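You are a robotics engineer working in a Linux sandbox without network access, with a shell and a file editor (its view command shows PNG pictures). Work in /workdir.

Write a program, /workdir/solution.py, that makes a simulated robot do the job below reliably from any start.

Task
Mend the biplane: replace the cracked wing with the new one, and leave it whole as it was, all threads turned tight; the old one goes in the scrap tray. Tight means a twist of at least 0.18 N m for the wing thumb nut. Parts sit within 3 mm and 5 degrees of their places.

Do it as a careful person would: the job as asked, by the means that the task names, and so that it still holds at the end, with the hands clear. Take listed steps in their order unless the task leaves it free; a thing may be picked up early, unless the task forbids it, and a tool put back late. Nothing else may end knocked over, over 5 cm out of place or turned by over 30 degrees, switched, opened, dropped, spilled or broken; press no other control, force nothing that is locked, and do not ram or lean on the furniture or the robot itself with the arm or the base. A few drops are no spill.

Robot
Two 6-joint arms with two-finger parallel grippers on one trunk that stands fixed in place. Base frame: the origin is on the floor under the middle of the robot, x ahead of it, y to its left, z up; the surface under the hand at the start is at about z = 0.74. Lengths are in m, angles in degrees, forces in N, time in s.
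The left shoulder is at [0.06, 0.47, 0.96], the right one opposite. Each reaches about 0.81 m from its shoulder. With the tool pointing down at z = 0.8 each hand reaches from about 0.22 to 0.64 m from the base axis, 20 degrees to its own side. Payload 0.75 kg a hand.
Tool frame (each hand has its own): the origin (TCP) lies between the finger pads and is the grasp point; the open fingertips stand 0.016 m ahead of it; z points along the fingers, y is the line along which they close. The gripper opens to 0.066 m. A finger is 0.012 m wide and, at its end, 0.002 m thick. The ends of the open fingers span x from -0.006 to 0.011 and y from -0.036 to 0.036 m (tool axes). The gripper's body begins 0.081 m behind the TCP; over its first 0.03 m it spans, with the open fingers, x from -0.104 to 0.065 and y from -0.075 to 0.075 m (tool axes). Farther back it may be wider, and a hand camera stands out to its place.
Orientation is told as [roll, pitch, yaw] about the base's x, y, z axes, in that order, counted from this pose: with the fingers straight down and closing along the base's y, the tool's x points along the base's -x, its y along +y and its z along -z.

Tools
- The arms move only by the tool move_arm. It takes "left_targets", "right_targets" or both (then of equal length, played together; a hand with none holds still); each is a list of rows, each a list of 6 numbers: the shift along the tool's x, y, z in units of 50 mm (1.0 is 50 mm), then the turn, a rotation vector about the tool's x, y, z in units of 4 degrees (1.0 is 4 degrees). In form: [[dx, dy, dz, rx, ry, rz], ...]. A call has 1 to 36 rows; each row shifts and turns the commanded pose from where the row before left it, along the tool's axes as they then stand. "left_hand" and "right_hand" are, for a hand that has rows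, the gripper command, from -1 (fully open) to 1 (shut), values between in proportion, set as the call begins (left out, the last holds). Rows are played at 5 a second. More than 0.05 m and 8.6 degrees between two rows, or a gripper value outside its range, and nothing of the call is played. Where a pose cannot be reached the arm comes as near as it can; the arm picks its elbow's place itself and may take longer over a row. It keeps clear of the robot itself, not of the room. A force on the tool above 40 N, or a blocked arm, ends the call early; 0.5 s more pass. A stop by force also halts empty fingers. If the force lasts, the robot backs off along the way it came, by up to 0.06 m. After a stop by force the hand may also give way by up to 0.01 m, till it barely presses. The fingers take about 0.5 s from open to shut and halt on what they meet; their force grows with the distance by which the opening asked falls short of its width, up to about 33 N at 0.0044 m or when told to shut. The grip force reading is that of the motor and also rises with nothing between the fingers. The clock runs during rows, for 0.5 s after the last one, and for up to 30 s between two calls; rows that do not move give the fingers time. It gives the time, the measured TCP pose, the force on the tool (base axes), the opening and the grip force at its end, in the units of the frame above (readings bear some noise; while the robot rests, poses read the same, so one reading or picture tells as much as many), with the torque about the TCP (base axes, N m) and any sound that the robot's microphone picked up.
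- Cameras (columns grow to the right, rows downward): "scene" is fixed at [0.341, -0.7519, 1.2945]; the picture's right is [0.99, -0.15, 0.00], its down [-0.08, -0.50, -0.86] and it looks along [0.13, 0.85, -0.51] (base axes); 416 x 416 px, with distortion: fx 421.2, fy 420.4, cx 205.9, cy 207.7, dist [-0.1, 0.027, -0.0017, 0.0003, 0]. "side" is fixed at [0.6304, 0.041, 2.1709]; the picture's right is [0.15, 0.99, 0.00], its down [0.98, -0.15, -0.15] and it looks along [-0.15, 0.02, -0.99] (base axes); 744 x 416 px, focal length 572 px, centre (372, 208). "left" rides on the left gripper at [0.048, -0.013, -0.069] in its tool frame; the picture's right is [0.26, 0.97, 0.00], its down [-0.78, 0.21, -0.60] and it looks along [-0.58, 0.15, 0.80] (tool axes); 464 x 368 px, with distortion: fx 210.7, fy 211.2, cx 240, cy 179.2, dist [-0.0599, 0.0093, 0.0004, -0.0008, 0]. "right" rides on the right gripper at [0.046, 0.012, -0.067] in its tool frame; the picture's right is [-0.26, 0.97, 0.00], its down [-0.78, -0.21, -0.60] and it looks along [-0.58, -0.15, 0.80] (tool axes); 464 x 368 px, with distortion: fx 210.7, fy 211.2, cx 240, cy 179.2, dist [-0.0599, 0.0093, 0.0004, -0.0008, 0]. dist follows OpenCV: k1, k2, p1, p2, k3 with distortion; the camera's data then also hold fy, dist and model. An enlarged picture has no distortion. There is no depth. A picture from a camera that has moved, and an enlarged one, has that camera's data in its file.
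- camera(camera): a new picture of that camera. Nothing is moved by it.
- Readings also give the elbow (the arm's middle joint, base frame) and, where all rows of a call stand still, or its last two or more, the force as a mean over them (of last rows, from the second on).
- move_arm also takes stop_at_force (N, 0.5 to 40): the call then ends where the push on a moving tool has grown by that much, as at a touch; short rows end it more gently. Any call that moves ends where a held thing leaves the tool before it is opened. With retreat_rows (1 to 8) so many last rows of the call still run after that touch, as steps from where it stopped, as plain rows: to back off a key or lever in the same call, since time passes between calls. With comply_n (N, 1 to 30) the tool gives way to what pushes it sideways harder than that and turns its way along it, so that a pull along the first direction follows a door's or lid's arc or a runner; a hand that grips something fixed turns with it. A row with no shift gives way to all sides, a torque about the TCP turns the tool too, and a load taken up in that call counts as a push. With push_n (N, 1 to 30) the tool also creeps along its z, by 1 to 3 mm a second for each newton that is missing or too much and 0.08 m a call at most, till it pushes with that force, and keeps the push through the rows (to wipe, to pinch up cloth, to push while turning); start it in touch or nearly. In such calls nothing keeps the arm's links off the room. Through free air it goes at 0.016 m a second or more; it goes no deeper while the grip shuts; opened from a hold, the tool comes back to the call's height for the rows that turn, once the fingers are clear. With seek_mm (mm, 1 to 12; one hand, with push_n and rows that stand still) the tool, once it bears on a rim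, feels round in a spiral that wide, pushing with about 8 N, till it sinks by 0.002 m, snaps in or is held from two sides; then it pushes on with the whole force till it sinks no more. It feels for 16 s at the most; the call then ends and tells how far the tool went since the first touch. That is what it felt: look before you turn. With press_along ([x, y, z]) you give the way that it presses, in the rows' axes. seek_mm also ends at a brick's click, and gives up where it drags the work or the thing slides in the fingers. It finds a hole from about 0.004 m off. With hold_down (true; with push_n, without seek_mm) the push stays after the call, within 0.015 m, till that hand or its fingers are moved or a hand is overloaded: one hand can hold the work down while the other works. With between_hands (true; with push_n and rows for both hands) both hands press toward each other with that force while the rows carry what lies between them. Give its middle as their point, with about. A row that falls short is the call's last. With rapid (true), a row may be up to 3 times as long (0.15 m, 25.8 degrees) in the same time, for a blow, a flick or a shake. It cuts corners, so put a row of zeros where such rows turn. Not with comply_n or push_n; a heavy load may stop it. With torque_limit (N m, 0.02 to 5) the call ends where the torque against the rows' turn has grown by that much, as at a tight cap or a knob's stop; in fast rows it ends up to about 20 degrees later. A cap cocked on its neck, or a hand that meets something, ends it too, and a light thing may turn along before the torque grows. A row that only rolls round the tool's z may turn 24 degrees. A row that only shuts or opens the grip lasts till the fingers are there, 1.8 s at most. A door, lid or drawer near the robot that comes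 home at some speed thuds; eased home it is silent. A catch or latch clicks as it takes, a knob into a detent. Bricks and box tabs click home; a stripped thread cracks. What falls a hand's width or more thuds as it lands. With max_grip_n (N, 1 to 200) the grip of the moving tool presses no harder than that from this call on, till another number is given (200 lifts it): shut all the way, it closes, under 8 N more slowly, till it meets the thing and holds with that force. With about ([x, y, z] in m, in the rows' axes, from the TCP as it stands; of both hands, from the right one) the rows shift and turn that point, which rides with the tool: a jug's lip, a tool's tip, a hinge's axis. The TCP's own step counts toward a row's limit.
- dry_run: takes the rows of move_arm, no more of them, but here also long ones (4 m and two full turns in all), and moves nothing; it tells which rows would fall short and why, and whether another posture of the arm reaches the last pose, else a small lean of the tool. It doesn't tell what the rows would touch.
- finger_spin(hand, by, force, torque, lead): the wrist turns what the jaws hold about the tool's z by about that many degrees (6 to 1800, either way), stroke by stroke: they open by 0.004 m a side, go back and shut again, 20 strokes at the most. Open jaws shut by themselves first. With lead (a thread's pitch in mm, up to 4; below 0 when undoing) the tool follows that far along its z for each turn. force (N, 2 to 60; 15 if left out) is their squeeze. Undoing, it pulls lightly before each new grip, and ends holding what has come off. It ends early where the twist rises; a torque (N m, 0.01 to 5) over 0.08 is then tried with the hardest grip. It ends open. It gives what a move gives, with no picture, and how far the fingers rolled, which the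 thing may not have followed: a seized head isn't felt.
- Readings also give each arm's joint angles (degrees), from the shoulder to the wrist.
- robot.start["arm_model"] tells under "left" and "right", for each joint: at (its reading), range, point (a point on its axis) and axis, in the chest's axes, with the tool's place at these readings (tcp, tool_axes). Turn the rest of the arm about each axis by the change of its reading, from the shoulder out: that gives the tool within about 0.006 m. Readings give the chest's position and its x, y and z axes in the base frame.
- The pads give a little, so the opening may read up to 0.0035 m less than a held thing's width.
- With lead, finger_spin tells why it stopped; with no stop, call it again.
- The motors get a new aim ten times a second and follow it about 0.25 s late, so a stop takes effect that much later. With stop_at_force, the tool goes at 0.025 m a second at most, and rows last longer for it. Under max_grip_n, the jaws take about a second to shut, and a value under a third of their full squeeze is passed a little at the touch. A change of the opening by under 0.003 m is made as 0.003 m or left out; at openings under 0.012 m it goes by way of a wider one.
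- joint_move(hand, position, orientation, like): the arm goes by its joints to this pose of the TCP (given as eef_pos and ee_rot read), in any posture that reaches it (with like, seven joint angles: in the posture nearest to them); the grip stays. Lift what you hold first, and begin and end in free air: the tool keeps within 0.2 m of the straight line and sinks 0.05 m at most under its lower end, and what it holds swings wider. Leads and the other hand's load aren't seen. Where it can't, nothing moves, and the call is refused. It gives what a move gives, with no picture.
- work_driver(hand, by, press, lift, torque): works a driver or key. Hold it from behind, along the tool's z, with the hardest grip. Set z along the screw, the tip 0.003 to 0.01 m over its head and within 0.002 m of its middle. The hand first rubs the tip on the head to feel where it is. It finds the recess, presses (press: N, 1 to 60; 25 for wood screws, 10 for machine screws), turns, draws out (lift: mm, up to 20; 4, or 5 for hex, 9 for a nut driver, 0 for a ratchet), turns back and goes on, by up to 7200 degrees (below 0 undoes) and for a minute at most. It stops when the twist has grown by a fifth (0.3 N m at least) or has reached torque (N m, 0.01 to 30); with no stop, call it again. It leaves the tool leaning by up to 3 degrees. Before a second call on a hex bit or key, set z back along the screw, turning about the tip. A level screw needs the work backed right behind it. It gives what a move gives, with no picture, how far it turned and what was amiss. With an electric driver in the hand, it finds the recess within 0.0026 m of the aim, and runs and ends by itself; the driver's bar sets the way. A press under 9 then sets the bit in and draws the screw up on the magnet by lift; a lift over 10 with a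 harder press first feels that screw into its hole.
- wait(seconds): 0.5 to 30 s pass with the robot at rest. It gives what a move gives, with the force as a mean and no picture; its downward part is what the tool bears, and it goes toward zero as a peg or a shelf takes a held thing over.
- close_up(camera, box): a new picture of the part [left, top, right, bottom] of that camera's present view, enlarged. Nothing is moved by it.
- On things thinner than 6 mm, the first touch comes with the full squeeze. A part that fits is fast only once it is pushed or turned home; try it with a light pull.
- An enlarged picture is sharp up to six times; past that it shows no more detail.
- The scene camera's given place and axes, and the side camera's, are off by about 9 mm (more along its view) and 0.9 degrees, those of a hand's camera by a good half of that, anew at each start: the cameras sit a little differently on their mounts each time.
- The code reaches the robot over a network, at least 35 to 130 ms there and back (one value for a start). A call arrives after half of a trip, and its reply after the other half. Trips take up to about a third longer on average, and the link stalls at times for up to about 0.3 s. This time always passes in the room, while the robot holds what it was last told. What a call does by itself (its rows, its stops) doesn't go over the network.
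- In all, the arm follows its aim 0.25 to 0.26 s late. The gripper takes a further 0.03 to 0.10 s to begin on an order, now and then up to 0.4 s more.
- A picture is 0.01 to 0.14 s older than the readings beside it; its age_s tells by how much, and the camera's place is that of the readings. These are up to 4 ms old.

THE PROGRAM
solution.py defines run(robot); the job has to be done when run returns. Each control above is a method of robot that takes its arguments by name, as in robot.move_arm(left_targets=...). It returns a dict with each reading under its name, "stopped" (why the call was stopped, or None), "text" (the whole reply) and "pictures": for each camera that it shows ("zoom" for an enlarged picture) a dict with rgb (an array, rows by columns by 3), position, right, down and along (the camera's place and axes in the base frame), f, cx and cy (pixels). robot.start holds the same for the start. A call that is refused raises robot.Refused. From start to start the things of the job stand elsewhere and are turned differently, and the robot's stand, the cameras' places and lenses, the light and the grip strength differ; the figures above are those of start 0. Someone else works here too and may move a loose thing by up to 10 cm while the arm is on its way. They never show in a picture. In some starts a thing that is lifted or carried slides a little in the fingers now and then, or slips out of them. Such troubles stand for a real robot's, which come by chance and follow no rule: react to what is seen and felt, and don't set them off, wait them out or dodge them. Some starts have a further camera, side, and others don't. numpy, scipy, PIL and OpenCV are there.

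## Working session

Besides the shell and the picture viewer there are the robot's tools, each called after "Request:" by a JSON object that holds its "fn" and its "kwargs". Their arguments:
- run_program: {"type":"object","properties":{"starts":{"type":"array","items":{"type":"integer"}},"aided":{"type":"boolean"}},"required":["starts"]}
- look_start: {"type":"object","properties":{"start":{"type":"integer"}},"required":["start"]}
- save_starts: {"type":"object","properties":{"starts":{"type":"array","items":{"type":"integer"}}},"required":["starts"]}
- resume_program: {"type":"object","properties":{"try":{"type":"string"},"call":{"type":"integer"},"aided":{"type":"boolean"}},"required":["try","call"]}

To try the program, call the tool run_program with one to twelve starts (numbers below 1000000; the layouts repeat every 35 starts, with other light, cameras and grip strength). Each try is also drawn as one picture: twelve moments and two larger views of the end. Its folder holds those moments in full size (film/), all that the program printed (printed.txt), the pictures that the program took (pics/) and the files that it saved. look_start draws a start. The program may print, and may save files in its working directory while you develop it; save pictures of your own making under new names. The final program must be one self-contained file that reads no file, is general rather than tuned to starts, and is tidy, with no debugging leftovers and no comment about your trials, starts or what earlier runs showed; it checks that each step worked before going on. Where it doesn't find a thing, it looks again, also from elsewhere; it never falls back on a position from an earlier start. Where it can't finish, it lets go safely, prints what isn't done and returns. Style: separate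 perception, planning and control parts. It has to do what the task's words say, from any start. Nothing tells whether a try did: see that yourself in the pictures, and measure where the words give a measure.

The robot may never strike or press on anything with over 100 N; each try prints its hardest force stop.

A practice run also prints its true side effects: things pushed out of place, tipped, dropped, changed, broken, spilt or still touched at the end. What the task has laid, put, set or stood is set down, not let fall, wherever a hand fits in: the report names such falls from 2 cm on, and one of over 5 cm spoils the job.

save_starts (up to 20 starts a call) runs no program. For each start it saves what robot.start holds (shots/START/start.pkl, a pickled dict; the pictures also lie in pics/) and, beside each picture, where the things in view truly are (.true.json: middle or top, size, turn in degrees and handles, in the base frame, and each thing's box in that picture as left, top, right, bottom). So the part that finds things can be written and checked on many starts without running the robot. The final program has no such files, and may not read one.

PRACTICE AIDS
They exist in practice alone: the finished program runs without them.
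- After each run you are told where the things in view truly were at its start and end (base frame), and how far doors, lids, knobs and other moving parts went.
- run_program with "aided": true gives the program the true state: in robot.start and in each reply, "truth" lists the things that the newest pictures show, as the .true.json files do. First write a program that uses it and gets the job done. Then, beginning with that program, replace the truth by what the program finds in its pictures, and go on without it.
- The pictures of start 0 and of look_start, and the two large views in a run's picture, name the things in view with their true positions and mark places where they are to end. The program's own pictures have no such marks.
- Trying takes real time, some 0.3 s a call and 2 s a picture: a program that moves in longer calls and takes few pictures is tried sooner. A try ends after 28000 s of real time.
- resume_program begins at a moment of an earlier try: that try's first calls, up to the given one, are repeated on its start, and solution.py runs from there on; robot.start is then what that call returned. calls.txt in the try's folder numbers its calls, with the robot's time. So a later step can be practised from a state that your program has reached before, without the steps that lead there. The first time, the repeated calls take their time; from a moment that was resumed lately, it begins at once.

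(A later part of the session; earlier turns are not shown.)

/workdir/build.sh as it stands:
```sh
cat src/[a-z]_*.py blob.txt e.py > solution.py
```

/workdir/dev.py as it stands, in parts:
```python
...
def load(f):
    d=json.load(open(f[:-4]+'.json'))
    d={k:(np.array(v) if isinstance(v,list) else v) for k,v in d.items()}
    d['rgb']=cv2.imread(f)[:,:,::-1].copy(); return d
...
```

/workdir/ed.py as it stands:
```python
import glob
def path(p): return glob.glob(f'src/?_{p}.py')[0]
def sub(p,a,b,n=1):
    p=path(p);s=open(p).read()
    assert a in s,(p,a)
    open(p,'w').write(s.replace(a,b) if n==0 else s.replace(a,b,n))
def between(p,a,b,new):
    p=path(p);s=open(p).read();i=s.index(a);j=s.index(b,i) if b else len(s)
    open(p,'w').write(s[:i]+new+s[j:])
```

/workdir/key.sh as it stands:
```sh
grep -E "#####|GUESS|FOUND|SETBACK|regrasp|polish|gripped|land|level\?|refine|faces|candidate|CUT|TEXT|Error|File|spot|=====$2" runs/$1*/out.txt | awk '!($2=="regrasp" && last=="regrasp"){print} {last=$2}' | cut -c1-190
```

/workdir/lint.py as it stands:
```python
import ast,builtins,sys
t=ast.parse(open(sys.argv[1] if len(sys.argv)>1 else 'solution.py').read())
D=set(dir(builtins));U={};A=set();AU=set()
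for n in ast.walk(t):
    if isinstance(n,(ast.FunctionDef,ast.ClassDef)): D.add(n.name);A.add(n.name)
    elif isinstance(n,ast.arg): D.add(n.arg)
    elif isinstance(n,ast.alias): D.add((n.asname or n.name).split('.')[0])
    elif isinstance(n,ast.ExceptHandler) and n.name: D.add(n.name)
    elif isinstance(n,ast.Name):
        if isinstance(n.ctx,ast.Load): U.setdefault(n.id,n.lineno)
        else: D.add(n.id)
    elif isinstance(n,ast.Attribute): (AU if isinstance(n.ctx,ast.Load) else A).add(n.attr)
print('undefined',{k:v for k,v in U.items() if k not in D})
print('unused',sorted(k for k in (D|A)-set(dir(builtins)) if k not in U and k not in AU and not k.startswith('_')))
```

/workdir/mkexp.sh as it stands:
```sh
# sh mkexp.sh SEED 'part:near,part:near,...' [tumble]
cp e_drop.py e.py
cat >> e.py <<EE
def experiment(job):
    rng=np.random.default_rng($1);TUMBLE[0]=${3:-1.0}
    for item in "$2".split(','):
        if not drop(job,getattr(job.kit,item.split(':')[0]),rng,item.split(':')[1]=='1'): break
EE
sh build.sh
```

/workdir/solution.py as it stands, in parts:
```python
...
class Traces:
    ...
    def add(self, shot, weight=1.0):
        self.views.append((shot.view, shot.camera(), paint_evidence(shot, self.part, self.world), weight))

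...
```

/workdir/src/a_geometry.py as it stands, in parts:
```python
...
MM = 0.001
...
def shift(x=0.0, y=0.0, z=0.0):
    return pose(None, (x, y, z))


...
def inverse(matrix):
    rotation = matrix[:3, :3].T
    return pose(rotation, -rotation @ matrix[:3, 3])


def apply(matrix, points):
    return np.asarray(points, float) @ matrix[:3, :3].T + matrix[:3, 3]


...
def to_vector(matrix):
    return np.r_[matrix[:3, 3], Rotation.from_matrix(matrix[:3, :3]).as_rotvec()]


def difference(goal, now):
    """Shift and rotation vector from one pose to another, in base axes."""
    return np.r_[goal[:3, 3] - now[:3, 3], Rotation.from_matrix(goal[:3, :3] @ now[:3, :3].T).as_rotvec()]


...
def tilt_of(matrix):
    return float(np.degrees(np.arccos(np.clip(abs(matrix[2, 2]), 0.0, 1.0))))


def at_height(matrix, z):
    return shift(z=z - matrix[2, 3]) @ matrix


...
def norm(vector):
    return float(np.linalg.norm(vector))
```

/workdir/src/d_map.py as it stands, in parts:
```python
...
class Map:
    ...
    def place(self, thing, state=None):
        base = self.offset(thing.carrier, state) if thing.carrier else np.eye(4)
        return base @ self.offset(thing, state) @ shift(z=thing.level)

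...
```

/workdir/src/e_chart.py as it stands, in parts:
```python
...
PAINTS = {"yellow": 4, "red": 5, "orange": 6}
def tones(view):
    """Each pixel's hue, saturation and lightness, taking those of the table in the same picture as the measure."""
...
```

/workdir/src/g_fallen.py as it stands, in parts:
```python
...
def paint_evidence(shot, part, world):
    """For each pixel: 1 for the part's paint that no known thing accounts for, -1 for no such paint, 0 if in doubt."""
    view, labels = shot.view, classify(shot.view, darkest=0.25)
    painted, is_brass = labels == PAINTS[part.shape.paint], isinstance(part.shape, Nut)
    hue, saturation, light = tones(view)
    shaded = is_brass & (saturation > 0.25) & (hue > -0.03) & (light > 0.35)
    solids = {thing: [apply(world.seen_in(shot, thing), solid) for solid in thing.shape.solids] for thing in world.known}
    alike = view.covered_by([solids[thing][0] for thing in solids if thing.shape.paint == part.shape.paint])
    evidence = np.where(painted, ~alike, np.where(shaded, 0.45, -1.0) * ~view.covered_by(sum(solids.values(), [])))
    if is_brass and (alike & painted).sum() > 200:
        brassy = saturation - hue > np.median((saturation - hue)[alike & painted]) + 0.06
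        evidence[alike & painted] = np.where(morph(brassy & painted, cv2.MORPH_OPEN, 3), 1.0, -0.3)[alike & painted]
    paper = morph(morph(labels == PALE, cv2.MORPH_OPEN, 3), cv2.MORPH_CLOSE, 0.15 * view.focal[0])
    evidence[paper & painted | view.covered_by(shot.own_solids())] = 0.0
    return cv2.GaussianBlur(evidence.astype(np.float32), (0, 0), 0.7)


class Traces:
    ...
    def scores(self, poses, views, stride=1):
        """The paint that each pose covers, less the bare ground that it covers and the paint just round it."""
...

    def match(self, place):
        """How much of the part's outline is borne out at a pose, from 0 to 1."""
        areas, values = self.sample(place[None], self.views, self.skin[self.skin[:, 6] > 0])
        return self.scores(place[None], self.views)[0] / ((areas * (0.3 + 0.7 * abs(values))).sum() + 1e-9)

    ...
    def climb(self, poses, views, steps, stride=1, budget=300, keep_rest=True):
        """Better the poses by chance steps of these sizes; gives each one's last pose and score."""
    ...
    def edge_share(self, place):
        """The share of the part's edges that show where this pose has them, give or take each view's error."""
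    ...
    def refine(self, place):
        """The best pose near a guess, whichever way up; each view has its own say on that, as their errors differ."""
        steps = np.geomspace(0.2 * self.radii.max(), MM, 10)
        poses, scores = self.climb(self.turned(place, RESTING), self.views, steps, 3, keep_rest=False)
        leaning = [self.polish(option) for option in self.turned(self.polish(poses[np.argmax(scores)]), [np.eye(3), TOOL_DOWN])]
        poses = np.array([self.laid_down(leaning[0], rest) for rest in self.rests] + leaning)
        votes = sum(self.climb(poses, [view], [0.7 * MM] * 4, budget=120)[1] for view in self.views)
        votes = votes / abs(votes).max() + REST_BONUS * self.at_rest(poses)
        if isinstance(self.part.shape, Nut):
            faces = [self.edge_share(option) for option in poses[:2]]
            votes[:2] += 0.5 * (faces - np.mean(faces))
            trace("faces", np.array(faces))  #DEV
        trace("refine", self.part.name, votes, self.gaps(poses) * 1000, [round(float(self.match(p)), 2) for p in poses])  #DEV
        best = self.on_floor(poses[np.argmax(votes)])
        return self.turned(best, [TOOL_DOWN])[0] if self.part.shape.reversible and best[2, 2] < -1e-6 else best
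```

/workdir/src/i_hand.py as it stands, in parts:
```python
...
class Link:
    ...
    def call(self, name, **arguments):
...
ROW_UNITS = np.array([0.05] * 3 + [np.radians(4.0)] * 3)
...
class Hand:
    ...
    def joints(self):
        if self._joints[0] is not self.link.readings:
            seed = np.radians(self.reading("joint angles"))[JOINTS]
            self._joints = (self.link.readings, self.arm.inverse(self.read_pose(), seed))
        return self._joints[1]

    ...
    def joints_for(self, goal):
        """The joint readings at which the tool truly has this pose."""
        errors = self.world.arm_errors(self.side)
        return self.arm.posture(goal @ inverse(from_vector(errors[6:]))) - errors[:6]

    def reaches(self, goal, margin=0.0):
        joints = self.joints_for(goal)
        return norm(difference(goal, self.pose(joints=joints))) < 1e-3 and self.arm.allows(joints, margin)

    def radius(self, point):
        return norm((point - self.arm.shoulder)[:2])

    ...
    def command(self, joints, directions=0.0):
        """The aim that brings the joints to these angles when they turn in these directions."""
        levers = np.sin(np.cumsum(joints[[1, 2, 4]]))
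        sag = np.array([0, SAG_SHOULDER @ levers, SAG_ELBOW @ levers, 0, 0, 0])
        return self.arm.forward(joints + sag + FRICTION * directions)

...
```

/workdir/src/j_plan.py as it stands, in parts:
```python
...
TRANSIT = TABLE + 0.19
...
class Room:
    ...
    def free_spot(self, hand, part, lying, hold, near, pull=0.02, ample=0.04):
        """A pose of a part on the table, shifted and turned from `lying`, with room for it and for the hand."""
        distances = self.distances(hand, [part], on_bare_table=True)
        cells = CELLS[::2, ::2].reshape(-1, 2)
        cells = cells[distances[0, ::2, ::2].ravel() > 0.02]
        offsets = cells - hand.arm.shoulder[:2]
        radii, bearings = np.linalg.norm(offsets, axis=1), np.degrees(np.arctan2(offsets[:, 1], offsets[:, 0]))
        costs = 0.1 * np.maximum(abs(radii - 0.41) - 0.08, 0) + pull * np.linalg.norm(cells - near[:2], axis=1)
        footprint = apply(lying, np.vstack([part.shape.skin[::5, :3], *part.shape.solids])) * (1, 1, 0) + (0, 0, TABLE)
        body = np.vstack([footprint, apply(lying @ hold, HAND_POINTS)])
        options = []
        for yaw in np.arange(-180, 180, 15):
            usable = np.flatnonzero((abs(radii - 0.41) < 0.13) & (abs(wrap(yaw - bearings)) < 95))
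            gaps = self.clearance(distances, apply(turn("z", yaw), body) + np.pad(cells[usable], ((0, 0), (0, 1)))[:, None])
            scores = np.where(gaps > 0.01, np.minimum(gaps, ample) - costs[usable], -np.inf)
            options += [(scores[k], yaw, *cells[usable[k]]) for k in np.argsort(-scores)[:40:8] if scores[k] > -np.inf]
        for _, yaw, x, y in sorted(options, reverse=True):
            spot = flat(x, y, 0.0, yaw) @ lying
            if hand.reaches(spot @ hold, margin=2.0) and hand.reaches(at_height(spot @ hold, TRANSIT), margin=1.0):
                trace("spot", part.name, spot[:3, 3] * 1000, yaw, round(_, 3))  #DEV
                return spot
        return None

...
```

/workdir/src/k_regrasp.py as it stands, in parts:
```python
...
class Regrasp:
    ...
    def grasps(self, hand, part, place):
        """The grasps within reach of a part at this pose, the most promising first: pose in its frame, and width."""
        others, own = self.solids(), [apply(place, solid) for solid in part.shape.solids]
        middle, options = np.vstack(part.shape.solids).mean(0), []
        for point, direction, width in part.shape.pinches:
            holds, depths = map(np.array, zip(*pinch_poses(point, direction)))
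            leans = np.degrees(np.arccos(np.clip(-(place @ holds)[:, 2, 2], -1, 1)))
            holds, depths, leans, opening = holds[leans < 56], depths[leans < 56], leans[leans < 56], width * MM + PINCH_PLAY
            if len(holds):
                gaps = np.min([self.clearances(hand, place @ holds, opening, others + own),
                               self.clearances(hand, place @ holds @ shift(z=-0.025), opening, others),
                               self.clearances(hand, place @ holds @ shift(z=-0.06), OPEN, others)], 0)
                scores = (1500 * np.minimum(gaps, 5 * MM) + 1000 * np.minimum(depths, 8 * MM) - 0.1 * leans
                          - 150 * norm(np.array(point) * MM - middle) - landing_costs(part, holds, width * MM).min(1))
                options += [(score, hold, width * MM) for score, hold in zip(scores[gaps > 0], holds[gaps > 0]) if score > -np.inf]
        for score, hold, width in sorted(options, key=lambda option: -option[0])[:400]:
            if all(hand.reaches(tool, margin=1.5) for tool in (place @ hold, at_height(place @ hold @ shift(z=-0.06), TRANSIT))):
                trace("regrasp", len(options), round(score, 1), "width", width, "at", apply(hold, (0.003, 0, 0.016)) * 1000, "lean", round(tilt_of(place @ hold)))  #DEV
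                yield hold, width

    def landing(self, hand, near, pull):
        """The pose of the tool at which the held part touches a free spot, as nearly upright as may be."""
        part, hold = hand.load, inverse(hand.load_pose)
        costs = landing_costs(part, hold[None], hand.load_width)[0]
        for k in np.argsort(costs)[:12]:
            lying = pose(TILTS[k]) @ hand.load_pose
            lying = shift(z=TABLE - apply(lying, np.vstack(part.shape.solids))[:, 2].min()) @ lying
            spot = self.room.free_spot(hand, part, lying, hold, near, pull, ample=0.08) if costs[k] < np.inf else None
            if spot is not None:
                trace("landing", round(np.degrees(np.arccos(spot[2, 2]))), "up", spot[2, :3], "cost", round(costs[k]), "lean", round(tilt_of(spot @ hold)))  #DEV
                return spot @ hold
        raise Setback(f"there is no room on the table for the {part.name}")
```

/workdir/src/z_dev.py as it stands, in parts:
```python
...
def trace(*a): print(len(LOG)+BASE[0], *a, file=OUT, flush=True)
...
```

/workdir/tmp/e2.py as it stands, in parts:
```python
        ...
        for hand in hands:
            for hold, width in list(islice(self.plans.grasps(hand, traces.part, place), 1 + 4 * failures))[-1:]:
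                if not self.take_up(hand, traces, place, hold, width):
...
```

Request:
{"fn": "resume_program", "kwargs": {"try": "035_start78", "call": 191, "aided": true}}

```text
start 78: the program ran to its end; ended at 619 s after 145 calls; force stops 0; side effects: none; picture: runs/041_start78/film.png
truly, at the start (base frame, m): biplane fuselage middle [0.374, 0.123, 0.799], turned -160.0 degrees; new wing middle [0.477, 0.371, 0.757], turned -61.0 degrees; red cabin block middle [0.362, 0.155, 0.822], turned -160.0 degrees; upper wing middle [0.362, 0.155, 0.822], turned -160.0 degrees; wing thumb nut middle [0.362, 0.155, 0.852], turned -160.0 degrees; cracked wing middle [0.362, 0.155, 0.801], turned -160.0 degrees; scrap tray top [0.5, -0.15, 0.744], turned -90.0 degrees; wing rest middle [0.477, 0.371, 0.747], turned -61.0 degrees; scrap tray middle [0.5, -0.15, 0.751], turned -90.0 degrees; leaflet middle [0.688, 0.255, 0.873], turned -98.0 degrees
truly, at the end (base frame, m): biplane fuselage middle [0.376, 0.126, 0.799], turned -157.0 degrees; new wing middle [0.477, 0.371, 0.757], turned -61.0 degrees; red cabin block middle [0.534, 0.567, 0.758], turned -150.0 degrees; upper wing middle [0.363, 0.51, 0.764], turned -135.0 degrees; wing thumb nut middle [0.326, 0.713, 0.746], turned 15.0 degrees; cracked wing middle [0.502, -0.149, 0.747], turned -90.0 degrees; scrap tray top [0.5, -0.15, 0.744], turned -90.0 degrees; wing rest middle [0.477, 0.371, 0.747], turned -61.0 degrees
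Setback: the thumb nut slipped out of the fingers.
Setback: the left hand was held up on its way.
solution.py:2696: RuntimeWarning: invalid value encountered in arccos
  trace('GUESS',T.part.name,'centre',(apply(p,(0,0,-T.part.height/2))*1000).round(),'yaw',round(yaw_of(p)),'tilt',round(np.degrees(np.arccos(p[2,2]))),'match',round(float(T.match(p)),2),'truth',[t.get(k) for k in('centre','yaw','tilt')])
EXC ValueError: cannot convert float NaN to integer
```

```bash
cd /workdir && sh key.sh 041 | head -90
```

```text
207 TEXT heard: thud
208 ##### DROP thumb nut near False [373.61 323.92 946.3 ]
208 SETBACK the thumb nut slipped out of the fingers [373.61 323.92 946.3 ]
217 faces [0.54 0.66]
217 refine thumb nut [1.04 1.   0.7  0.99 1.  ] [-3.01  1.48 -2.98  0.07 -2.8 ] [0.59, 0.54, 0.53, 0.57, 0.58]
217 GUESS thumb nut centre [379. 291. 746.] yaw -44 tilt 0 match 0.42 truth [[0.387, 0.288, 0.746], 33.0, 180]
224 candidate [383.89 288.42 744.25] [0.71]
233 faces [0.55 0.71]
233 refine thumb nut [1.   1.1  0.73 0.97 1.  ] [-2.98  0.52 -2.74 -2.84 -3.73] [0.6, 0.65, 0.49, 0.64, 0.65]
233 GUESS thumb nut centre [380. 290. 746.] yaw -10 tilt 180 match 0.61 truth [[0.387, 0.288, 0.746], 33.0, 180]
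242 spot cabin [524. 568. 776.] 30 0.031
261 faces [0.53 0.69]
261 refine thumb nut [1.01 1.1  0.74 0.97 1.  ] [-3.01  0.39 -3.4  -1.97 -2.95] [0.62, 0.62, 0.45, 0.63, 0.65]
261 GUESS thumb nut centre [379. 291. 746.] yaw -27 tilt 180 match 0.59 truth [[0.387, 0.288, 0.746], 33.0, 180]
261 regrasp 143 -91.7 width 0.028 at [ 0.93 -0.25 -4.85] lean 40
264 CUT left hand out of reach, approached as far as the arm can: row 4 (row 4: the arm would meet the robot's body; short by 0.006 m and 0.0 degrees)
264 SETBACK the left hand was held up on its way
275 faces [0.57 0.7 ]
275 refine thumb nut [0.97 1.11 0.68 0.96 0.95] [-2.93  0.21 -3.33 -0.46 -2.93] [0.56, 0.57, 0.51, 0.58, 0.6]
275 GUESS thumb nut centre [379. 291. 746.] yaw -43 tilt 180 match 0.56 truth [[0.387, 0.288, 0.746], 33.0, 180]
275 regrasp 145 -90.5 width 0.028 at [ 1.02  0.27 -4.94] lean 45
279 polish [-0.81 -0.77  0.   -0.   -0.   -8.41] 0.56 gap 42.7
282 polish [-0.89  0.39  0.   -0.    0.    6.18] 0.72 gap 42.7
289 gripped 0.027 [ 0.29 -0.19  0.53 -0.24  0.02  0.03]
291 spot thumb nut [331.88 622.5  753.31] 90 0.029
291 landing 101 up [-0.95 -0.25 -0.19] cost 108 lean 44
294 landed [0.48 0.02 2.6  0.06 0.2  0.08] [-2.4, -2.4, 1.3]
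307 faces [0.2  0.11]
307 refine thumb nut [0.35 0.4  1.07 1.   0.88] [ 6.66 12.31  2.95  2.51  1.46] [0.12, 0.18, 0.73, 0.77, 0.65]
307 GUESS thumb nut centre [331. 631. 754.] yaw -9 tilt 90 match 0.51 truth [[0.342, 0.631, 0.754], 180.0, 90]
307 regrasp 166 -27.1 width 0.028 at [-3.63 -0.97 -5.37] lean 20
311 polish [ 0.59  0.5   0.    0.   -0.    5.97] 0.57 gap 8.2
314 polish [ 0.13 -0.88  0.   -0.    0.    2.21] 0.65 gap 7.9
318 gripped 0.0266 [ 0.09 -0.62 -0.11  0.16 -0.14 -0.46]
320 spot thumb nut [311.31 719.88 754.88] 120 0.045
320 landing 26 up [0.43 0.11 0.9 ] cost 42 lean 44
323 landed [-1.09 -0.25 -0.73 -0.51 -0.28  0.18] [-6.0, -3.8, 11.9]
336 faces [0.78 0.52]
336 refine thumb nut [1.14 0.78 0.74 0.82 0.94] [-1.36  2.68 -2.95 -0.75 -3.04] [0.46, 0.31, 0.45, 0.41, 0.53]
  File "solution.py", line 2715, in run
  File "solution.py", line 2750, in experiment
  File "solution.py", line 2742, in drop
  File "solution.py", line 2618, in attempt
  File "solution.py", line 2598, in recover
  File "solution.py", line 2422, in restore
  File "solution.py", line 2317, in look_closely
  File "solution.py", line 2696, in report_guess
    trace('GUESS',T.part.name,'centre',(apply(p,(0,0,-T.part.height/2))*1000).round(),'yaw',round(yaw_of(p)),'tilt',round(np.degrees(np.arccos(p[2,2]))),'match',round(float(T.match(p)),2),'t
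ValueError: cannot convert float NaN to integer
```

```bash
cd /workdir && sed -i "s/np.arccos(p\[2,2\])/np.arccos(np.clip(p[2,2],-1,1))/" src/z_dev.py && sed -i 's/np.degrees(np.arccos(spot\[2, 2\]))/np.degrees(np.arccos(np.clip(spot[2, 2], -1, 1)))/' src/k_regrasp.py && cat dr.py | head -20; grep -l dry_run runs/*/solution.py | head -3; grep -h -i -A3 "dry" runs/00*/printed.txt | head -20 | cut -c1-400; python3 tmp/f1.py 041:217:nut 041:233:nut 041:275:nut 041:307:nut
```

```text
# python3 dr.py RUN a b : twist, nut and plane yaw per call
from an import *
st,L=pickle.load(open(glob.glob(f'runs/{sys.argv[1]}*')[0]+'/log.pkl','rb'));a,b=int(sys.argv[2]),int(sys.argv[3])
o=[]
for n,name,k,r,rd in L:
    if a<=n<=b and name=='move_arm':
        T={t['name']:t for t in r.get('truth') or [] if 'centre' in t}
        R=Rotation.from_euler('xyz',r['left_ee_rot'],degrees=True).as_matrix()@TOOL_DOWN
        nu,pl=T.get('wing thumb nut',{}),T.get('biplane fuselage',{})
        if r['left_width']<.035 and nu and pl: o.append(f"{n}: yaw{r['left_ee_rot'][2]:.0f} T{-np.dot(r['left_torque'],R[:,2]):.2f} F{r['left_ft_force'][2]:.0f} z{r['left_eef_pos'][2]*1000-800:.1f} w{r['left_width']*1000:.1f} rel{wrap(nu['yaw']-pl['yaw']):.0f} pl{pl['yaw']:.0f}")
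for i in range(0,len(o),3): print(' | '.join(o[i:i+3]))
runs/003_start0/solution.py
runs/007_start0/solution.py
runs/007_start16/solution.py
faces [0.54  0.661]
refine thumb nut [1.036 0.995 0.702 0.994 1.   ] [-3.015  1.482 -2.975  0.069 -2.802] [0.59, 0.54, 0.53, 0.57, 0.58]
041* 217 [379. 291. 746.] z [0. 0. 1.] yaw -44 match 0.42 truth [[0.387, 0.288, 0.746], 33.0, 180] t 4.5
faces [0.554 0.707]
refine thumb nut [1.003 1.1   0.729 0.971 1.   ] [-2.98   0.517 -2.745 -2.838 -3.729] [0.6, 0.65, 0.49, 0.64, 0.65]
041* 233 [380. 290. 746.] z [ 0. -0. -1.] yaw -10 match 0.61 truth [[0.387, 0.288, 0.746], 33.0, 180] t 4.7
faces [0.575 0.697]
refine thumb nut [0.973 1.111 0.681 0.959 0.947] [-2.929  0.209 -3.33  -0.458 -2.931] [0.56, 0.57, 0.51, 0.58, 0.6]
041* 275 [379. 291. 746.] z [ 0. -0. -1.] yaw -43 match 0.56 truth [[0.387, 0.288, 0.746], 33.0, 180] t 4.9
faces [0.195 0.111]
refine thumb nut [0.349 0.399 1.072 1.    0.875] [ 6.656 12.311  2.952  2.509  1.462] [0.12, 0.18, 0.73, 0.77, 0.65]
041* 307 [331. 631. 754.] z [-0.15 -0.99  0.  ] yaw -9 match 0.51 truth [[0.342, 0.631, 0.754], 180.0, 90] t 4.8
```

View /workdir/tmp/a.png

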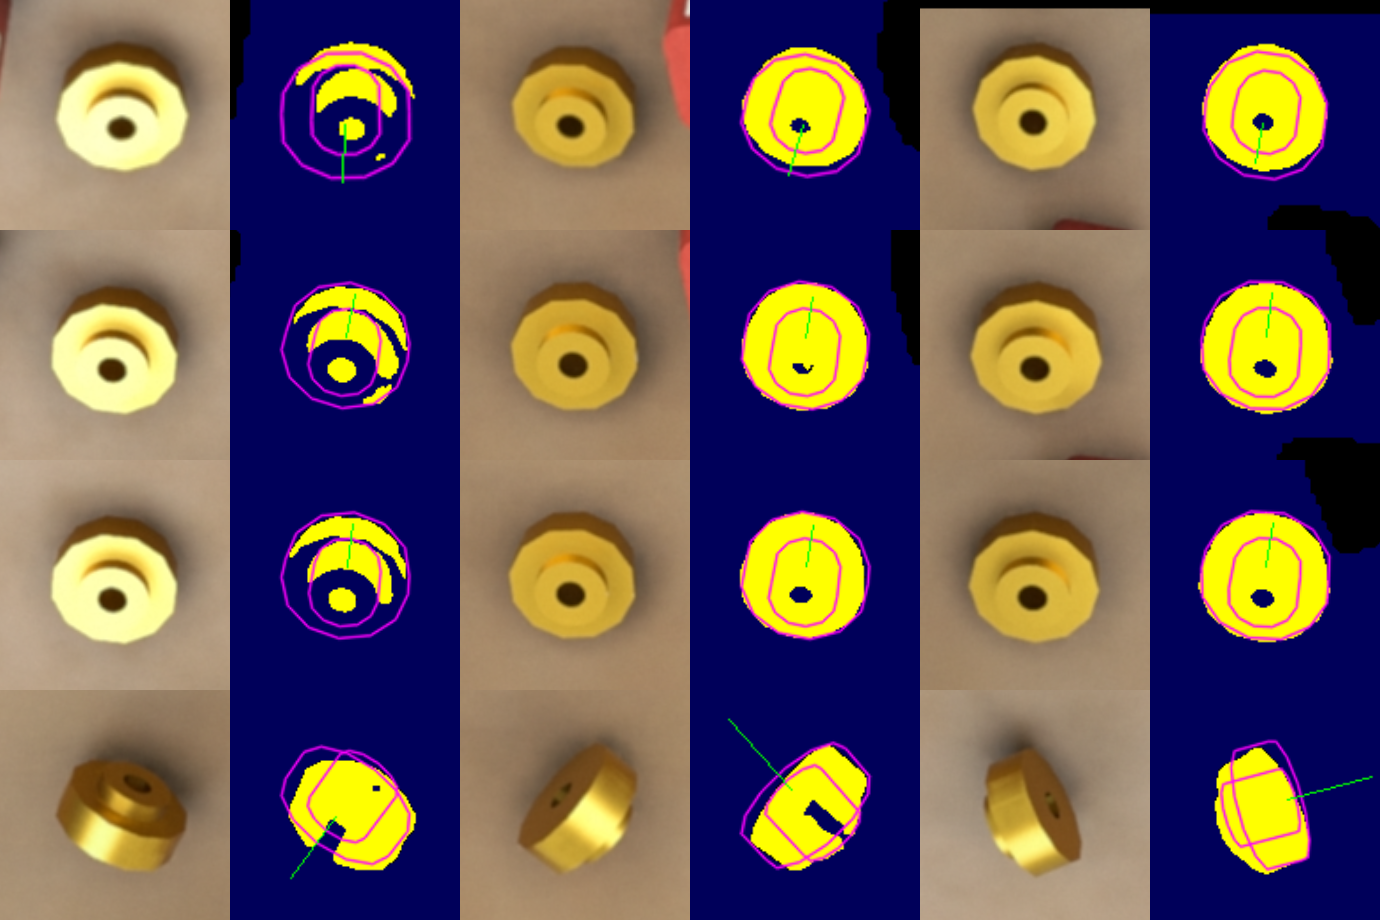

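```bash
cd /workdir && grep -n -B1 -A3 "dry_run" runs/007_start0/solution.py | head -20; python3 - <<'E'
import pickle,glob
for d in ('runs/003_start0','runs/007_start0'):
    try:
        st,L=pickle.load(open(d+'/log.pkl','rb'))
        S=set()
        for x in L:
            for r in x:
                if isinstance(r,dict) and 'text' in r and 'dry' in str(x[:3]):
                    k=r['text'][:25]
                    if k not in S and len(S)<4: S.add(k);print(list(r.keys())[:8],r['text'][:500])
    except Exception as e: print(d,e)
E
grep -h -i "reach\|short" runs/007_start0/printed.txt runs/003_start0/printed.txt | head -5 | cut -c1-400
```

```text
473-        g=down(.06+d,.47,.76,0);st=to_vector(inverse(h.aim)@g)
474:        say(d,link.call('dry_run',left_targets=[list(st[:3]/.05)+list(np.degrees(st[3:])/4)])['text'])
475-    variants=[(10,2,1),(10,1,1.5),(6,2,1),(8,1,1.2)]
476-    for k in range(16):
477-        O=U if k<10 else N
runs/003_start0 [Errno 2] No such file or directory: 'runs/003_start0/log.pkl'
['stopped', 'text', 'every row is in reach', 'truth', 'pictures'] every row is in reach
['stopped', 'text', 'time', 'left_eef_pos', 'left_ee_rot', 'left_ft_force', 'left_torque', 'left_width'] time: 0.0
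left_eef_pos: [0.3793, 0.3096, 1.026]
left_ee_rot: [0.4, 0.8, -0.1]
left_ft_force: [0.5, 0.3, 0.1]
left_torque: [0.03, -0.03, -0.01]
left_width: 0.0661
left_finger_force: 0.0
left_joint angles: [26.6, 0.6, 0.0, 95.9, 0.1, 84.5, 26.5]
left_elbow: [0.116, 0.4422, 1.2592]
right_eef_pos: [0.3516, -0.0304, 1.0142]
right_ee_rot: [-0.8, 0.6, 0.3]
right_ft_force: [2.3, 2.9, 1.2]
right_torque: [-0.06, 0.04, -0.03]
right_width: 0.0661
right_finger_force: 0.0
right_joint angles: [56.4, 39.5, 0.0,
['stopped', 'text', 'left hand would fall short', 'truth', 'pictures'] left hand would fall short: row 1 (row 1: joint 2 at its end (1 is at the shoulder); short by 0.016 m and 0.0 degrees; no clear posture reaches the last pose from here; it does with the tool turned by [0.0, -15.0, 0.0] degrees about the base axes)
{'stopped': None, 'text': 'left hand would fall short: row 1 (row 1: the arm is stretched; short by 0.309 m and 0.0 degrees; no clear posture reaches the last pose from here)', 'left hand would fall short': 'row 1 (row 1: the arm is stretched; short by 0.309 m and 0.0 degrees; no clear posture reaches the last pose from here)', 'truth': [{'name': 'biplane fuselage', 'centre': [0.451, 0.126, 0.799]
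```

```bash
cd /workdir && cat > tmp/e5.py <<'E'
import sys; sys.path.insert(0,'.')
from ed import *
sub('hand','''    def radius(self, point):''','''    def keeps_off_robot(self, goals):
        """Whether the arm keeps clear of the robot itself on its way through these poses."""
        postures = list(np.linspace(self.joints(), self.joints_for(goals[0]), 10)) + [self.joints_for(goal) for goal in goals[1:]]
        aims = [self.aim] + [self.command(joints) for joints in postures]
        rows = [(to_vector(inverse(a) @ b) / ROW_UNITS).tolist() for a, b in zip(aims, aims[1:])]
        return "would meet" not in self.link.call("dry_run", **{f"{self.side}_targets": rows})["text"]

    def radius(self, point):''')
sub('plan','''            if hand.reaches(spot @ hold, margin=2.0) and hand.reaches(at_height(spot @ hold, TRANSIT), margin=1.0):
''','''            way = at_height(spot @ hold, TRANSIT), spot @ hold
            if all(hand.reaches(tool, margin=2.0) for tool in way) and (tilt_of(way[0]) < 1 or hand.keeps_off_robot(way)):
''')
between('regrasp','''        for score, hold, width in sorted''','''    def landing(''','''        considered = []
        for score, hold, width in sorted(options, key=lambda option: -option[0])[:600]:
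            way = at_height(place @ hold @ shift(z=-0.06), TRANSIT), place @ hold @ shift(z=-0.06), place @ hold
            is_new = all(norm(difference(hold, other) * (10, 10, 10, 1, 1, 1)) > 0.15 for other in considered)
            if is_new and all(hand.reaches(tool, margin=1.5) for tool in way):
                considered.append(hold)
                if hand.keeps_off_robot(way):
                    trace("regrasp", len(options), len(considered), round(score, 1), "width", width, "at", apply(hold, (0.003, 0, 0.016)) * 1000, "lean", round(tilt_of(place @ hold)))  #DEV
                    yield hold, width

''')
sub('salvage','1 + 4 * failures','1 + failures')
sub('fallen','''    painted, is_brass = labels == PAINTS[part.shape.paint], isinstance(part.shape, Nut)
    hue, saturation, light = tones(view)
    shaded = is_brass & (saturation > 0.25) & (hue > -0.03) & (light > 0.35)
''','''    hue, saturation, light = tones(view)
    is_brass = isinstance(part.shape, Nut)
    glaring = (part.shape.paint == "yellow") & (hue > 0.38) & (saturation > -0.12) & (light > 1.1)
    shaded = is_brass & (saturation > 0.25) & (hue > -0.03) & (light > 0.48)
    painted = glaring | (labels == PAINTS[part.shape.paint])
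''')
sub('fallen','''            faces = [self.edge_share(option) for option in poses[:2]]
            votes[:2] += 0.5 * (faces - np.mean(faces))
''','''            faces = np.array([self.edge_share(option) for option in poses[:2]])
            votes[:2] = votes[:2].max() + faces - faces.max()
''')
sub('fallen','''        votes = sum(self.climb(poses, [view], [0.7 * MM] * 4, budget=120)[1] for view in self.views)
        votes = votes / abs(votes).max()''','''        votes = self.votes(poses)
        votes = votes / abs(votes).max()''')
sub('fallen','''    def match(self, place):
''','''    def votes(self, poses):
        """The scores of poses when each view may shift them a little, as the views' errors differ."""
        return sum(self.climb(poses, [view], [0.8 * MM] * 4, budget=24 * len(poses))[1] for view in self.views)

    def match(self, place):
''')
sub('fallen','return self.scores(place[None], self.views)[0] / (','return self.votes(place[None])[0] / (')
sub('fallen','''whichever way up; each view has its own say on that, as their errors differ."""''','''whichever way up."""''')
sub('fallen',''', [round(float(self.match(p)), 2) for p in poses])''',''')''')
E
python3 tmp/e5.py && python3 lint.py && python3 tmp/f1.py 041:217:nut 041:307:nut 041:336:nut 040:249:upper_wing 2>&1 | grep -v refine; sh mkexp.sh 3 cabin:0,new_wing:0,upper_wing:0,nut:0
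```

```text
undefined {}
unused ['persistent_id', 'persistent_load', 'run', 'sys', 'time', 'truth']
faces [0.529 0.655]
041* 217 [379. 291. 746.] z [ 0. -0. -1.] yaw -68 match 1.04 truth [[0.387, 0.288, 0.746], 33.0, 180] t 3.7
faces [0.148 0.126]
041* 307 [331. 631. 754.] z [-0.16 -0.99  0.  ] yaw -9 match 0.94 truth [[0.342, 0.631, 0.754], 180.0, 90] t 3.3
Traceback (most recent call last):
  File "/workdir/tmp/f1.py", line 35, in <module>
    cv2.imwrite('tmp/a.png',np.vstack([gcase(a.split(':')[0]+'*',int(a.split(':')[1]),a.split(':')[2]) for a in sys.argv[1:]]))
                                       ~~~~~^^^^^^^^^^^^^^^^^^^^^^^^^^^^^^^^^^^^^^^^^^^^^^^^^^^^^^^^^^
  File "/workdir/tmp/f1.py", line 24, in gcase
    job,L,Tr=loadck(run,f'g{n}');fresh(job);part=getattr(job.kit,part)
             ~~~~~~^^^^^^^^^^^^^
  File "/workdir/an.py", line 37, in loadck
    f=open(glob.glob(f'runs/{d}')[0]+f'/ck_{k}.pkl','rb');pickle.load(f);l=Load(f);l.robot=r;job,T=l.load()
FileNotFoundError: [Errno 2] No such file or directory: 'runs/041_start78/ck_g336.pkl'
```

Request:
{"fn": "resume_program", "kwargs": {"try": "035_start78", "call": 191, "aided": true}}

```text
start 78: the program ran to its end; ended at 2490 s after 1200 calls; force stops 1, the hardest at 41 N; side effects: none; picture: runs/042_start78/film.png
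truly, at the start (base frame, m): biplane fuselage middle [0.374, 0.123, 0.799], turned -160.0 degrees; new wing middle [0.477, 0.371, 0.757], turned -61.0 degrees; red cabin block middle [0.362, 0.155, 0.822], turned -160.0 degrees; upper wing middle [0.362, 0.155, 0.822], turned -160.0 degrees; wing thumb nut middle [0.362, 0.155, 0.852], turned -160.0 degrees; cracked wing middle [0.362, 0.155, 0.801], turned -160.0 degrees; scrap tray top [0.5, -0.15, 0.744], turned -90.0 degrees; wing rest middle [0.477, 0.371, 0.747], turned -61.0 degrees; scrap tray middle [0.5, -0.15, 0.751], turned -90.0 degrees; leaflet middle [0.688, 0.255, 0.873], turned -98.0 degrees
truly, at the end (base frame, m): biplane fuselage middle [0.376, 0.126, 0.799], turned -157.0 degrees; new wing middle [0.336, 0.322, 0.743], turned 165.0 degrees; red cabin block middle [0.31, 0.704, 0.758], turned 119.0 degrees; upper wing middle [0.375, 0.405, 0.762], turned -116.0 degrees; wing thumb nut middle [0.927, 0.782, 0.752], turned -99.0 degrees; cracked wing middle [0.502, -0.149, 0.747], turned -90.0 degrees; scrap tray top [0.5, -0.15, 0.744], turned -90.0 degrees; wing rest middle [0.479, 0.375, 0.747], turned -64.0 degrees; leaflet middle [0.688, 0.255, 0.873], turned -98.0 degrees
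the fingers.
Setback: the new wing slipped out of the fingers.
Setback: the upper wing slipped out of the fingers.
Setback: the thumb nut slipped out of the fingers.
Setback: the new wing is not where it was last seen.
Setback: the upper wing is not where it was last seen.
Setback: the fingers did not close on the upper wing.
Setback: the left hand was held up on its way.
Setback: the fingers did not close on the upper wing.
Setback: the fingers did not close on the upper wing.
Setback: the fingers did not close on the upper wing.
Setback: the fingers did not close on the upper wing.
Setback: the fingers did not close on the upper wing.
Setback: the fingers did not close on the upper wing.
Setback: the upper wing cannot be set upright.
Setback: the fingers did not close on the upper wing.
Setback: the fingers did not close on the upper wing.
Setback: the fingers did not close on the upper wing.
Setback: the fingers did not close on the upper wing.
Setback: the fingers did not close on the upper wing.
Setback: the fingers did not close on the upper wing.
Setback: the fingers did not close on the upper wing.
Setback: the upper wing cannot be set upright.
Setback: the fingers did not close on the upper wing.
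Setback: the fingers did not close on the upper wing.
Setback: the fingers did not close on the upper wing.
Setback: the fingers did not close on the upper wing.
Setback: the fingers did not close on the upper wing.
Setback: the fingers did not close on the upper wing.
Setback: the fingers did not close on the upper wing.
Setback: the upper wing cannot be set upright.
Setback: the fingers did not close on the upper wing.
Setback: the fingers did not close on the upper wing.
Setback: the fingers did not close on the upper wing.
Setback: the fingers did not close on the upper wing.
Setback: the fingers did not close on the upper wing.
Setback: the fingers did not close on the upper wing.
Setback: the fingers did not close on the upper wing.
Setback: the upper wing cannot be set upright.
Setback: the fingers did not close on the upper wing.
Setback: the fingers did not close on the upper wing.
Setback: the fingers did not close on the upper wing.
Setback: the fingers did not close on the upper wing.
Setback: the fingers did not close on the upper wing.
Setback: the fingers did not close on the upper wing.
Setback: the fingers did not close on the upper wing.
Setback: the fingers did not close on the upper wing.
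Setback: the upper wing cannot be set upright.
```

```bash
cd /workdir && sh key.sh 042 | head -90
```

```text
206 TEXT heard: thud
207 ##### DROP cabin near False [343.83 309.29 951.67]
207 SETBACK the cabin slipped out of the fingers [343.83 309.29 951.67]
216 refine cabin [0.46 0.39 1.01 0.33 1.   0.3 ] [-2.95 -3.06  0.02 -0.54 -1.81 -2.63]
216 GUESS cabin centre [300. 329. 752.] yaw 61 tilt 90 match 0.99 truth [[0.31, 0.328, 0.752], -116.0, 90]
217 regrasp 227 1 -38.2 width 0.045 at [  4.52   0.   -18.26] lean 10
221 polish [-0.13 -0.04  0.   -0.   -0.   -0.31] 1.02 gap 42.7
224 polish [-0.36  3.15  0.    0.    0.    0.25] 1.1 gap 42.7
227 gripped 0.0437 [-1.05  0.66  0.9   0.14 -0.23 -0.21]
230 spot cabin [289.92 723.94 777.87] 120 0.036
230 landing 24 up [ 0.41 -0.    0.91] cost 46 lean 56
233 landed [-0.06  0.1   1.11 -0.18 -0.37  0.33] [-3.7, -2.8, 10.1]
246 refine cabin [1.07 0.76 0.64 0.71 1.   0.67] [ 1.43 -0.13  8.19 -3.07  1.42 -0.1 ]
246 GUESS cabin centre [300. 702. 758.] yaw -60 tilt 0 match 1.12 truth [[0.31, 0.704, 0.758], 119.0, 0]
246 level? cabin 3 [302.48 700.3  773.21] 773.2 0.8 on stud False
246 FOUND cabin [302.48 700.3  776.  ] 120 0 truth [[0.31, 0.704, 0.758], 119.0, 0, [0.74, 0.776]]
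260 ##### DROP new wing near False [414.05 313.88 928.74]
260 SETBACK the new wing slipped out of the fingers [414.05 313.88 928.74]
268 refine new wing [1.04 0.3  1.   1.  ] [-2.79 -2.77  0.53  0.54]
268 GUESS new wing centre [420. 308. 743.] yaw -69 tilt 0 match 0.88 truth [[0.426, 0.306, 0.743], 111.0, 0]
268 level? new wing 3 [418.56 307.41 747.83] 747.3 2.0 on stud False
269 regrasp 44 1 9.0 width 0.046 at [ 0.   0.  -4.5] lean 0
273 polish [ 1.26 -0.37  0.    0.    0.    0.87] 0.89 gap 42.7
276 polish [-0.14  0.36  0.    0.    0.   -0.17] 0.92 gap 42.7
278 gripped 0.0448 [ 0.35 -0.02  0.69 -0.11  0.08  0.14]
280 spot new wing [337.33 345.01 746.16] -15 0.02
280 landing 0 up [ 0. -0.  1.] cost 1 lean 0
283 landed [-0.74 -0.64  1.11  0.03  0.13 -0.  ] [-1.0, 0.7, 10.7]
296 refine new wing [1.04 0.3  0.99 1.  ] [-0.02 -2.22 -2.74 -1.87]
296 GUESS new wing centre [335. 344. 743.] yaw 165 tilt 0 match 0.95 truth [[0.345, 0.344, 0.743], 165.0, 0]
296 level? new wing 3 [336.07 344.71 745.37] 745.4 2.1 on stud False
296 FOUND new wing [336.07 344.71 746.  ] 165 0 truth [[0.345, 0.344, 0.743], 165.0, 0, [0.74, 0.746]]
309 TEXT heard: thud
310 ##### DROP upper wing near False [396.58 373.12 952.49]
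310 SETBACK the upper wing slipped out of the fingers [396.58 373.12 952.49]
316 refine upper wing [0.98 0.78 0.36 1.   0.78] [ 0.47 44.94 17.56 -0.33 37.58]
316 GUESS upper wing centre [416. 407. 768.] yaw -113 tilt 8 match 0.93 truth [[0.422, 0.407, 0.767], -113.0, 3]
316 level? upper wing 3 [413.21 408.61 792.2 ] 792.2 3.2 on stud False
316 FOUND upper wing [413.21 408.61 788.  ] -113 0 truth [[0.422, 0.407, 0.767], -113.0, 3, [0.738, 0.796]]
330 TEXT heard: thud
331 ##### DROP thumb nut near False [445.15 323.69 907.94]
331 SETBACK the thumb nut slipped out of the fingers [445.15 323.69 907.94]
342 faces [0.01 0.1 ]
342 refine thumb nut [0.65 0.74 0.86 1.   0.9 ] [-2.81 -2.84 -1.87 -3.08 -2.79]
342 GUESS thumb nut centre [430. 321. 755.] yaw -105 tilt 107 match 0.76 truth [[0.927, 0.782, 0.752], -99.0, 121]
343 regrasp 54 1 -58.2 width 0.028 at [-0.39 -1.44 -5.87] lean 18
347 polish [-0.79  0.23  0.15  3.44  1.42  0.77] 0.48 gap -0.2
350 polish [ -1.09   2.28  -2.25 -13.93 -17.96   4.77] 0.45 gap -5.9
363 faces [0.02 0.04]
363 refine thumb nut [0.65 0.66 0.85 1.   0.94] [-2.93 -2.72 -3.17 -2.99 -1.9 ]
363 GUESS thumb nut centre [430. 325. 755.] yaw -84 tilt 107 match 0.64 truth [[0.927, 0.782, 0.752], -99.0, 121]
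364 regrasp 44 1 -57.8 width 0.028 at [ 7.26 -1.95 -3.26] lean 14
368 polish [ 0.92 -1.82 -0.35 -5.95 -2.07  4.52] 0.37 gap -1000.0
382 faces [0.17 0.08]
382 refine thumb nut [0.93 0.84 1.08 0.9  0.84] [ 2.34  1.94 -2.94 11.72 12.59]
382 GUESS thumb nut centre [404. 318. 754.] yaw -101 tilt 90 match 0.68 truth [[0.927, 0.782, 0.752], -99.0, 121]
387 SETBACK the new wing is not where it was last seen [336.25 346.64 746.  ]
397 SETBACK the upper wing is not where it was last seen [413.01 411.05 788.  ]
403 refine upper wing [0.13 1.02 0.43 1.   0.1 ] [ -2.9    1.19   1.54  -2.98 -17.87]
403 GUESS upper wing centre [351. 341. 764.] yaw -17 tilt 180 match 0.53 truth [[0.424, 0.409, 0.763], -106.0, 79]
404 regrasp 823 1 -81.6 width 0.006 at [-62.    -2.87 -33.86] lean 50
408 polish [-6.31 -0.59  0.    0.    0.    1.28] 0.58 gap 42.7
411 polish [-0.17 -0.27  0.    0.   -0.    0.28] 0.57 gap 42.7
418 SETBACK the fingers did not close on the upper wing
427 refine upper wing [ 0.06  0.9   0.34  0.85 -1.  ] [ -2.95   2.21  -2.82   0.45 -21.66]
427 GUESS upper wing centre [349. 337. 764.] yaw -16 tilt 180 match 0.51 truth [[0.424, 0.409, 0.763], -106.0, 79]
428 regrasp 816 1 -81.6 width 0.006 at [-62.    -2.87 -33.86] lean 50
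433 polish [ 1.26 -0.34  0.    0.   -0.    1.16] 0.48 gap 42.7
436 polish [-1.66  0.2   0.   -0.    0.   -0.53] 0.38 gap 42.7
442 CUT stops so far: 1, the hardest at 41 N | stopped in row 3 (left hand): the force on the tool passed its limit at 41 N (the readings are from after the stop); the commanded pose is now 
442 SETBACK the left hand was held up on its way
451 refine upper wing [ 0.18  1.06  0.37  1.   -0.23] [ -2.8    1.75  -2.93  -0.95 -26.86]
451 GUESS upper wing centre [376. 324. 764.] yaw -14 tilt 180 match 0.55 truth [[0.423, 0.403, 0.763], -103.0, 79]
452 regrasp 802 1 -81.6 width 0.006 at [-62.    -2.87 -33.86] lean 50
458 polish [-0.65 -0.04  0.   -0.    0.    0.06] 0.62 gap 42.7
461 polish [-0.4   2.04  0.    0.   -0.    0.58] 0.7 gap 42.7
468 SETBACK the fingers did not close on the upper wing
477 refine upper wing [ 0.12  1.05  0.38  1.   -0.04] [ -3.06   1.54  -2.67  -1.44 -13.82]
477 GUESS upper wing centre [350. 330. 764.] yaw -13 tilt 180 match 0.56 truth [[0.423, 0.403, 0.763], -103.0, 79]
478 regrasp 803 1 -81.6 width 0.006 at [-62.    -2.87 -33.86] lean 50
485 polish [ 0.73  1.9   0.   -0.    0.   -0.07] 0.53 gap 42.7
488 polish [-0.27 -0.32  0.   -0.    0.    0.16] 0.5 gap 42.7
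496 SETBACK the fingers did not close on the upper wing
505 refine upper wing [ 0.14  1.05  0.4   1.   -0.87] [ -2.08   2.02  -2.99  -2.69 -33.1 ]
505 GUESS upper wing centre [357. 324. 764.] yaw -16 tilt 180 match 0.6 truth [[0.409, 0.408, 0.762], -105.0, 77]
506 regrasp 778 1 -81.6 width 0.006 at [-62.    -2.87 -33.86] lean 50
514 polish [ 0.3  -0.78  3.05 -0.   -0.    0.55] 0.63 gap 42.7
517 polish [-0.73 -0.34 -3.05  0.    0.    0.47] 0.52 gap 42.7
521 SETBACK the fingers did not close on the upper wing
530 refine upper wing [ 0.09  1.03  0.4   1.   -0.08] [ -2.46   0.01  -2.39  -2.46 -22.51]
```

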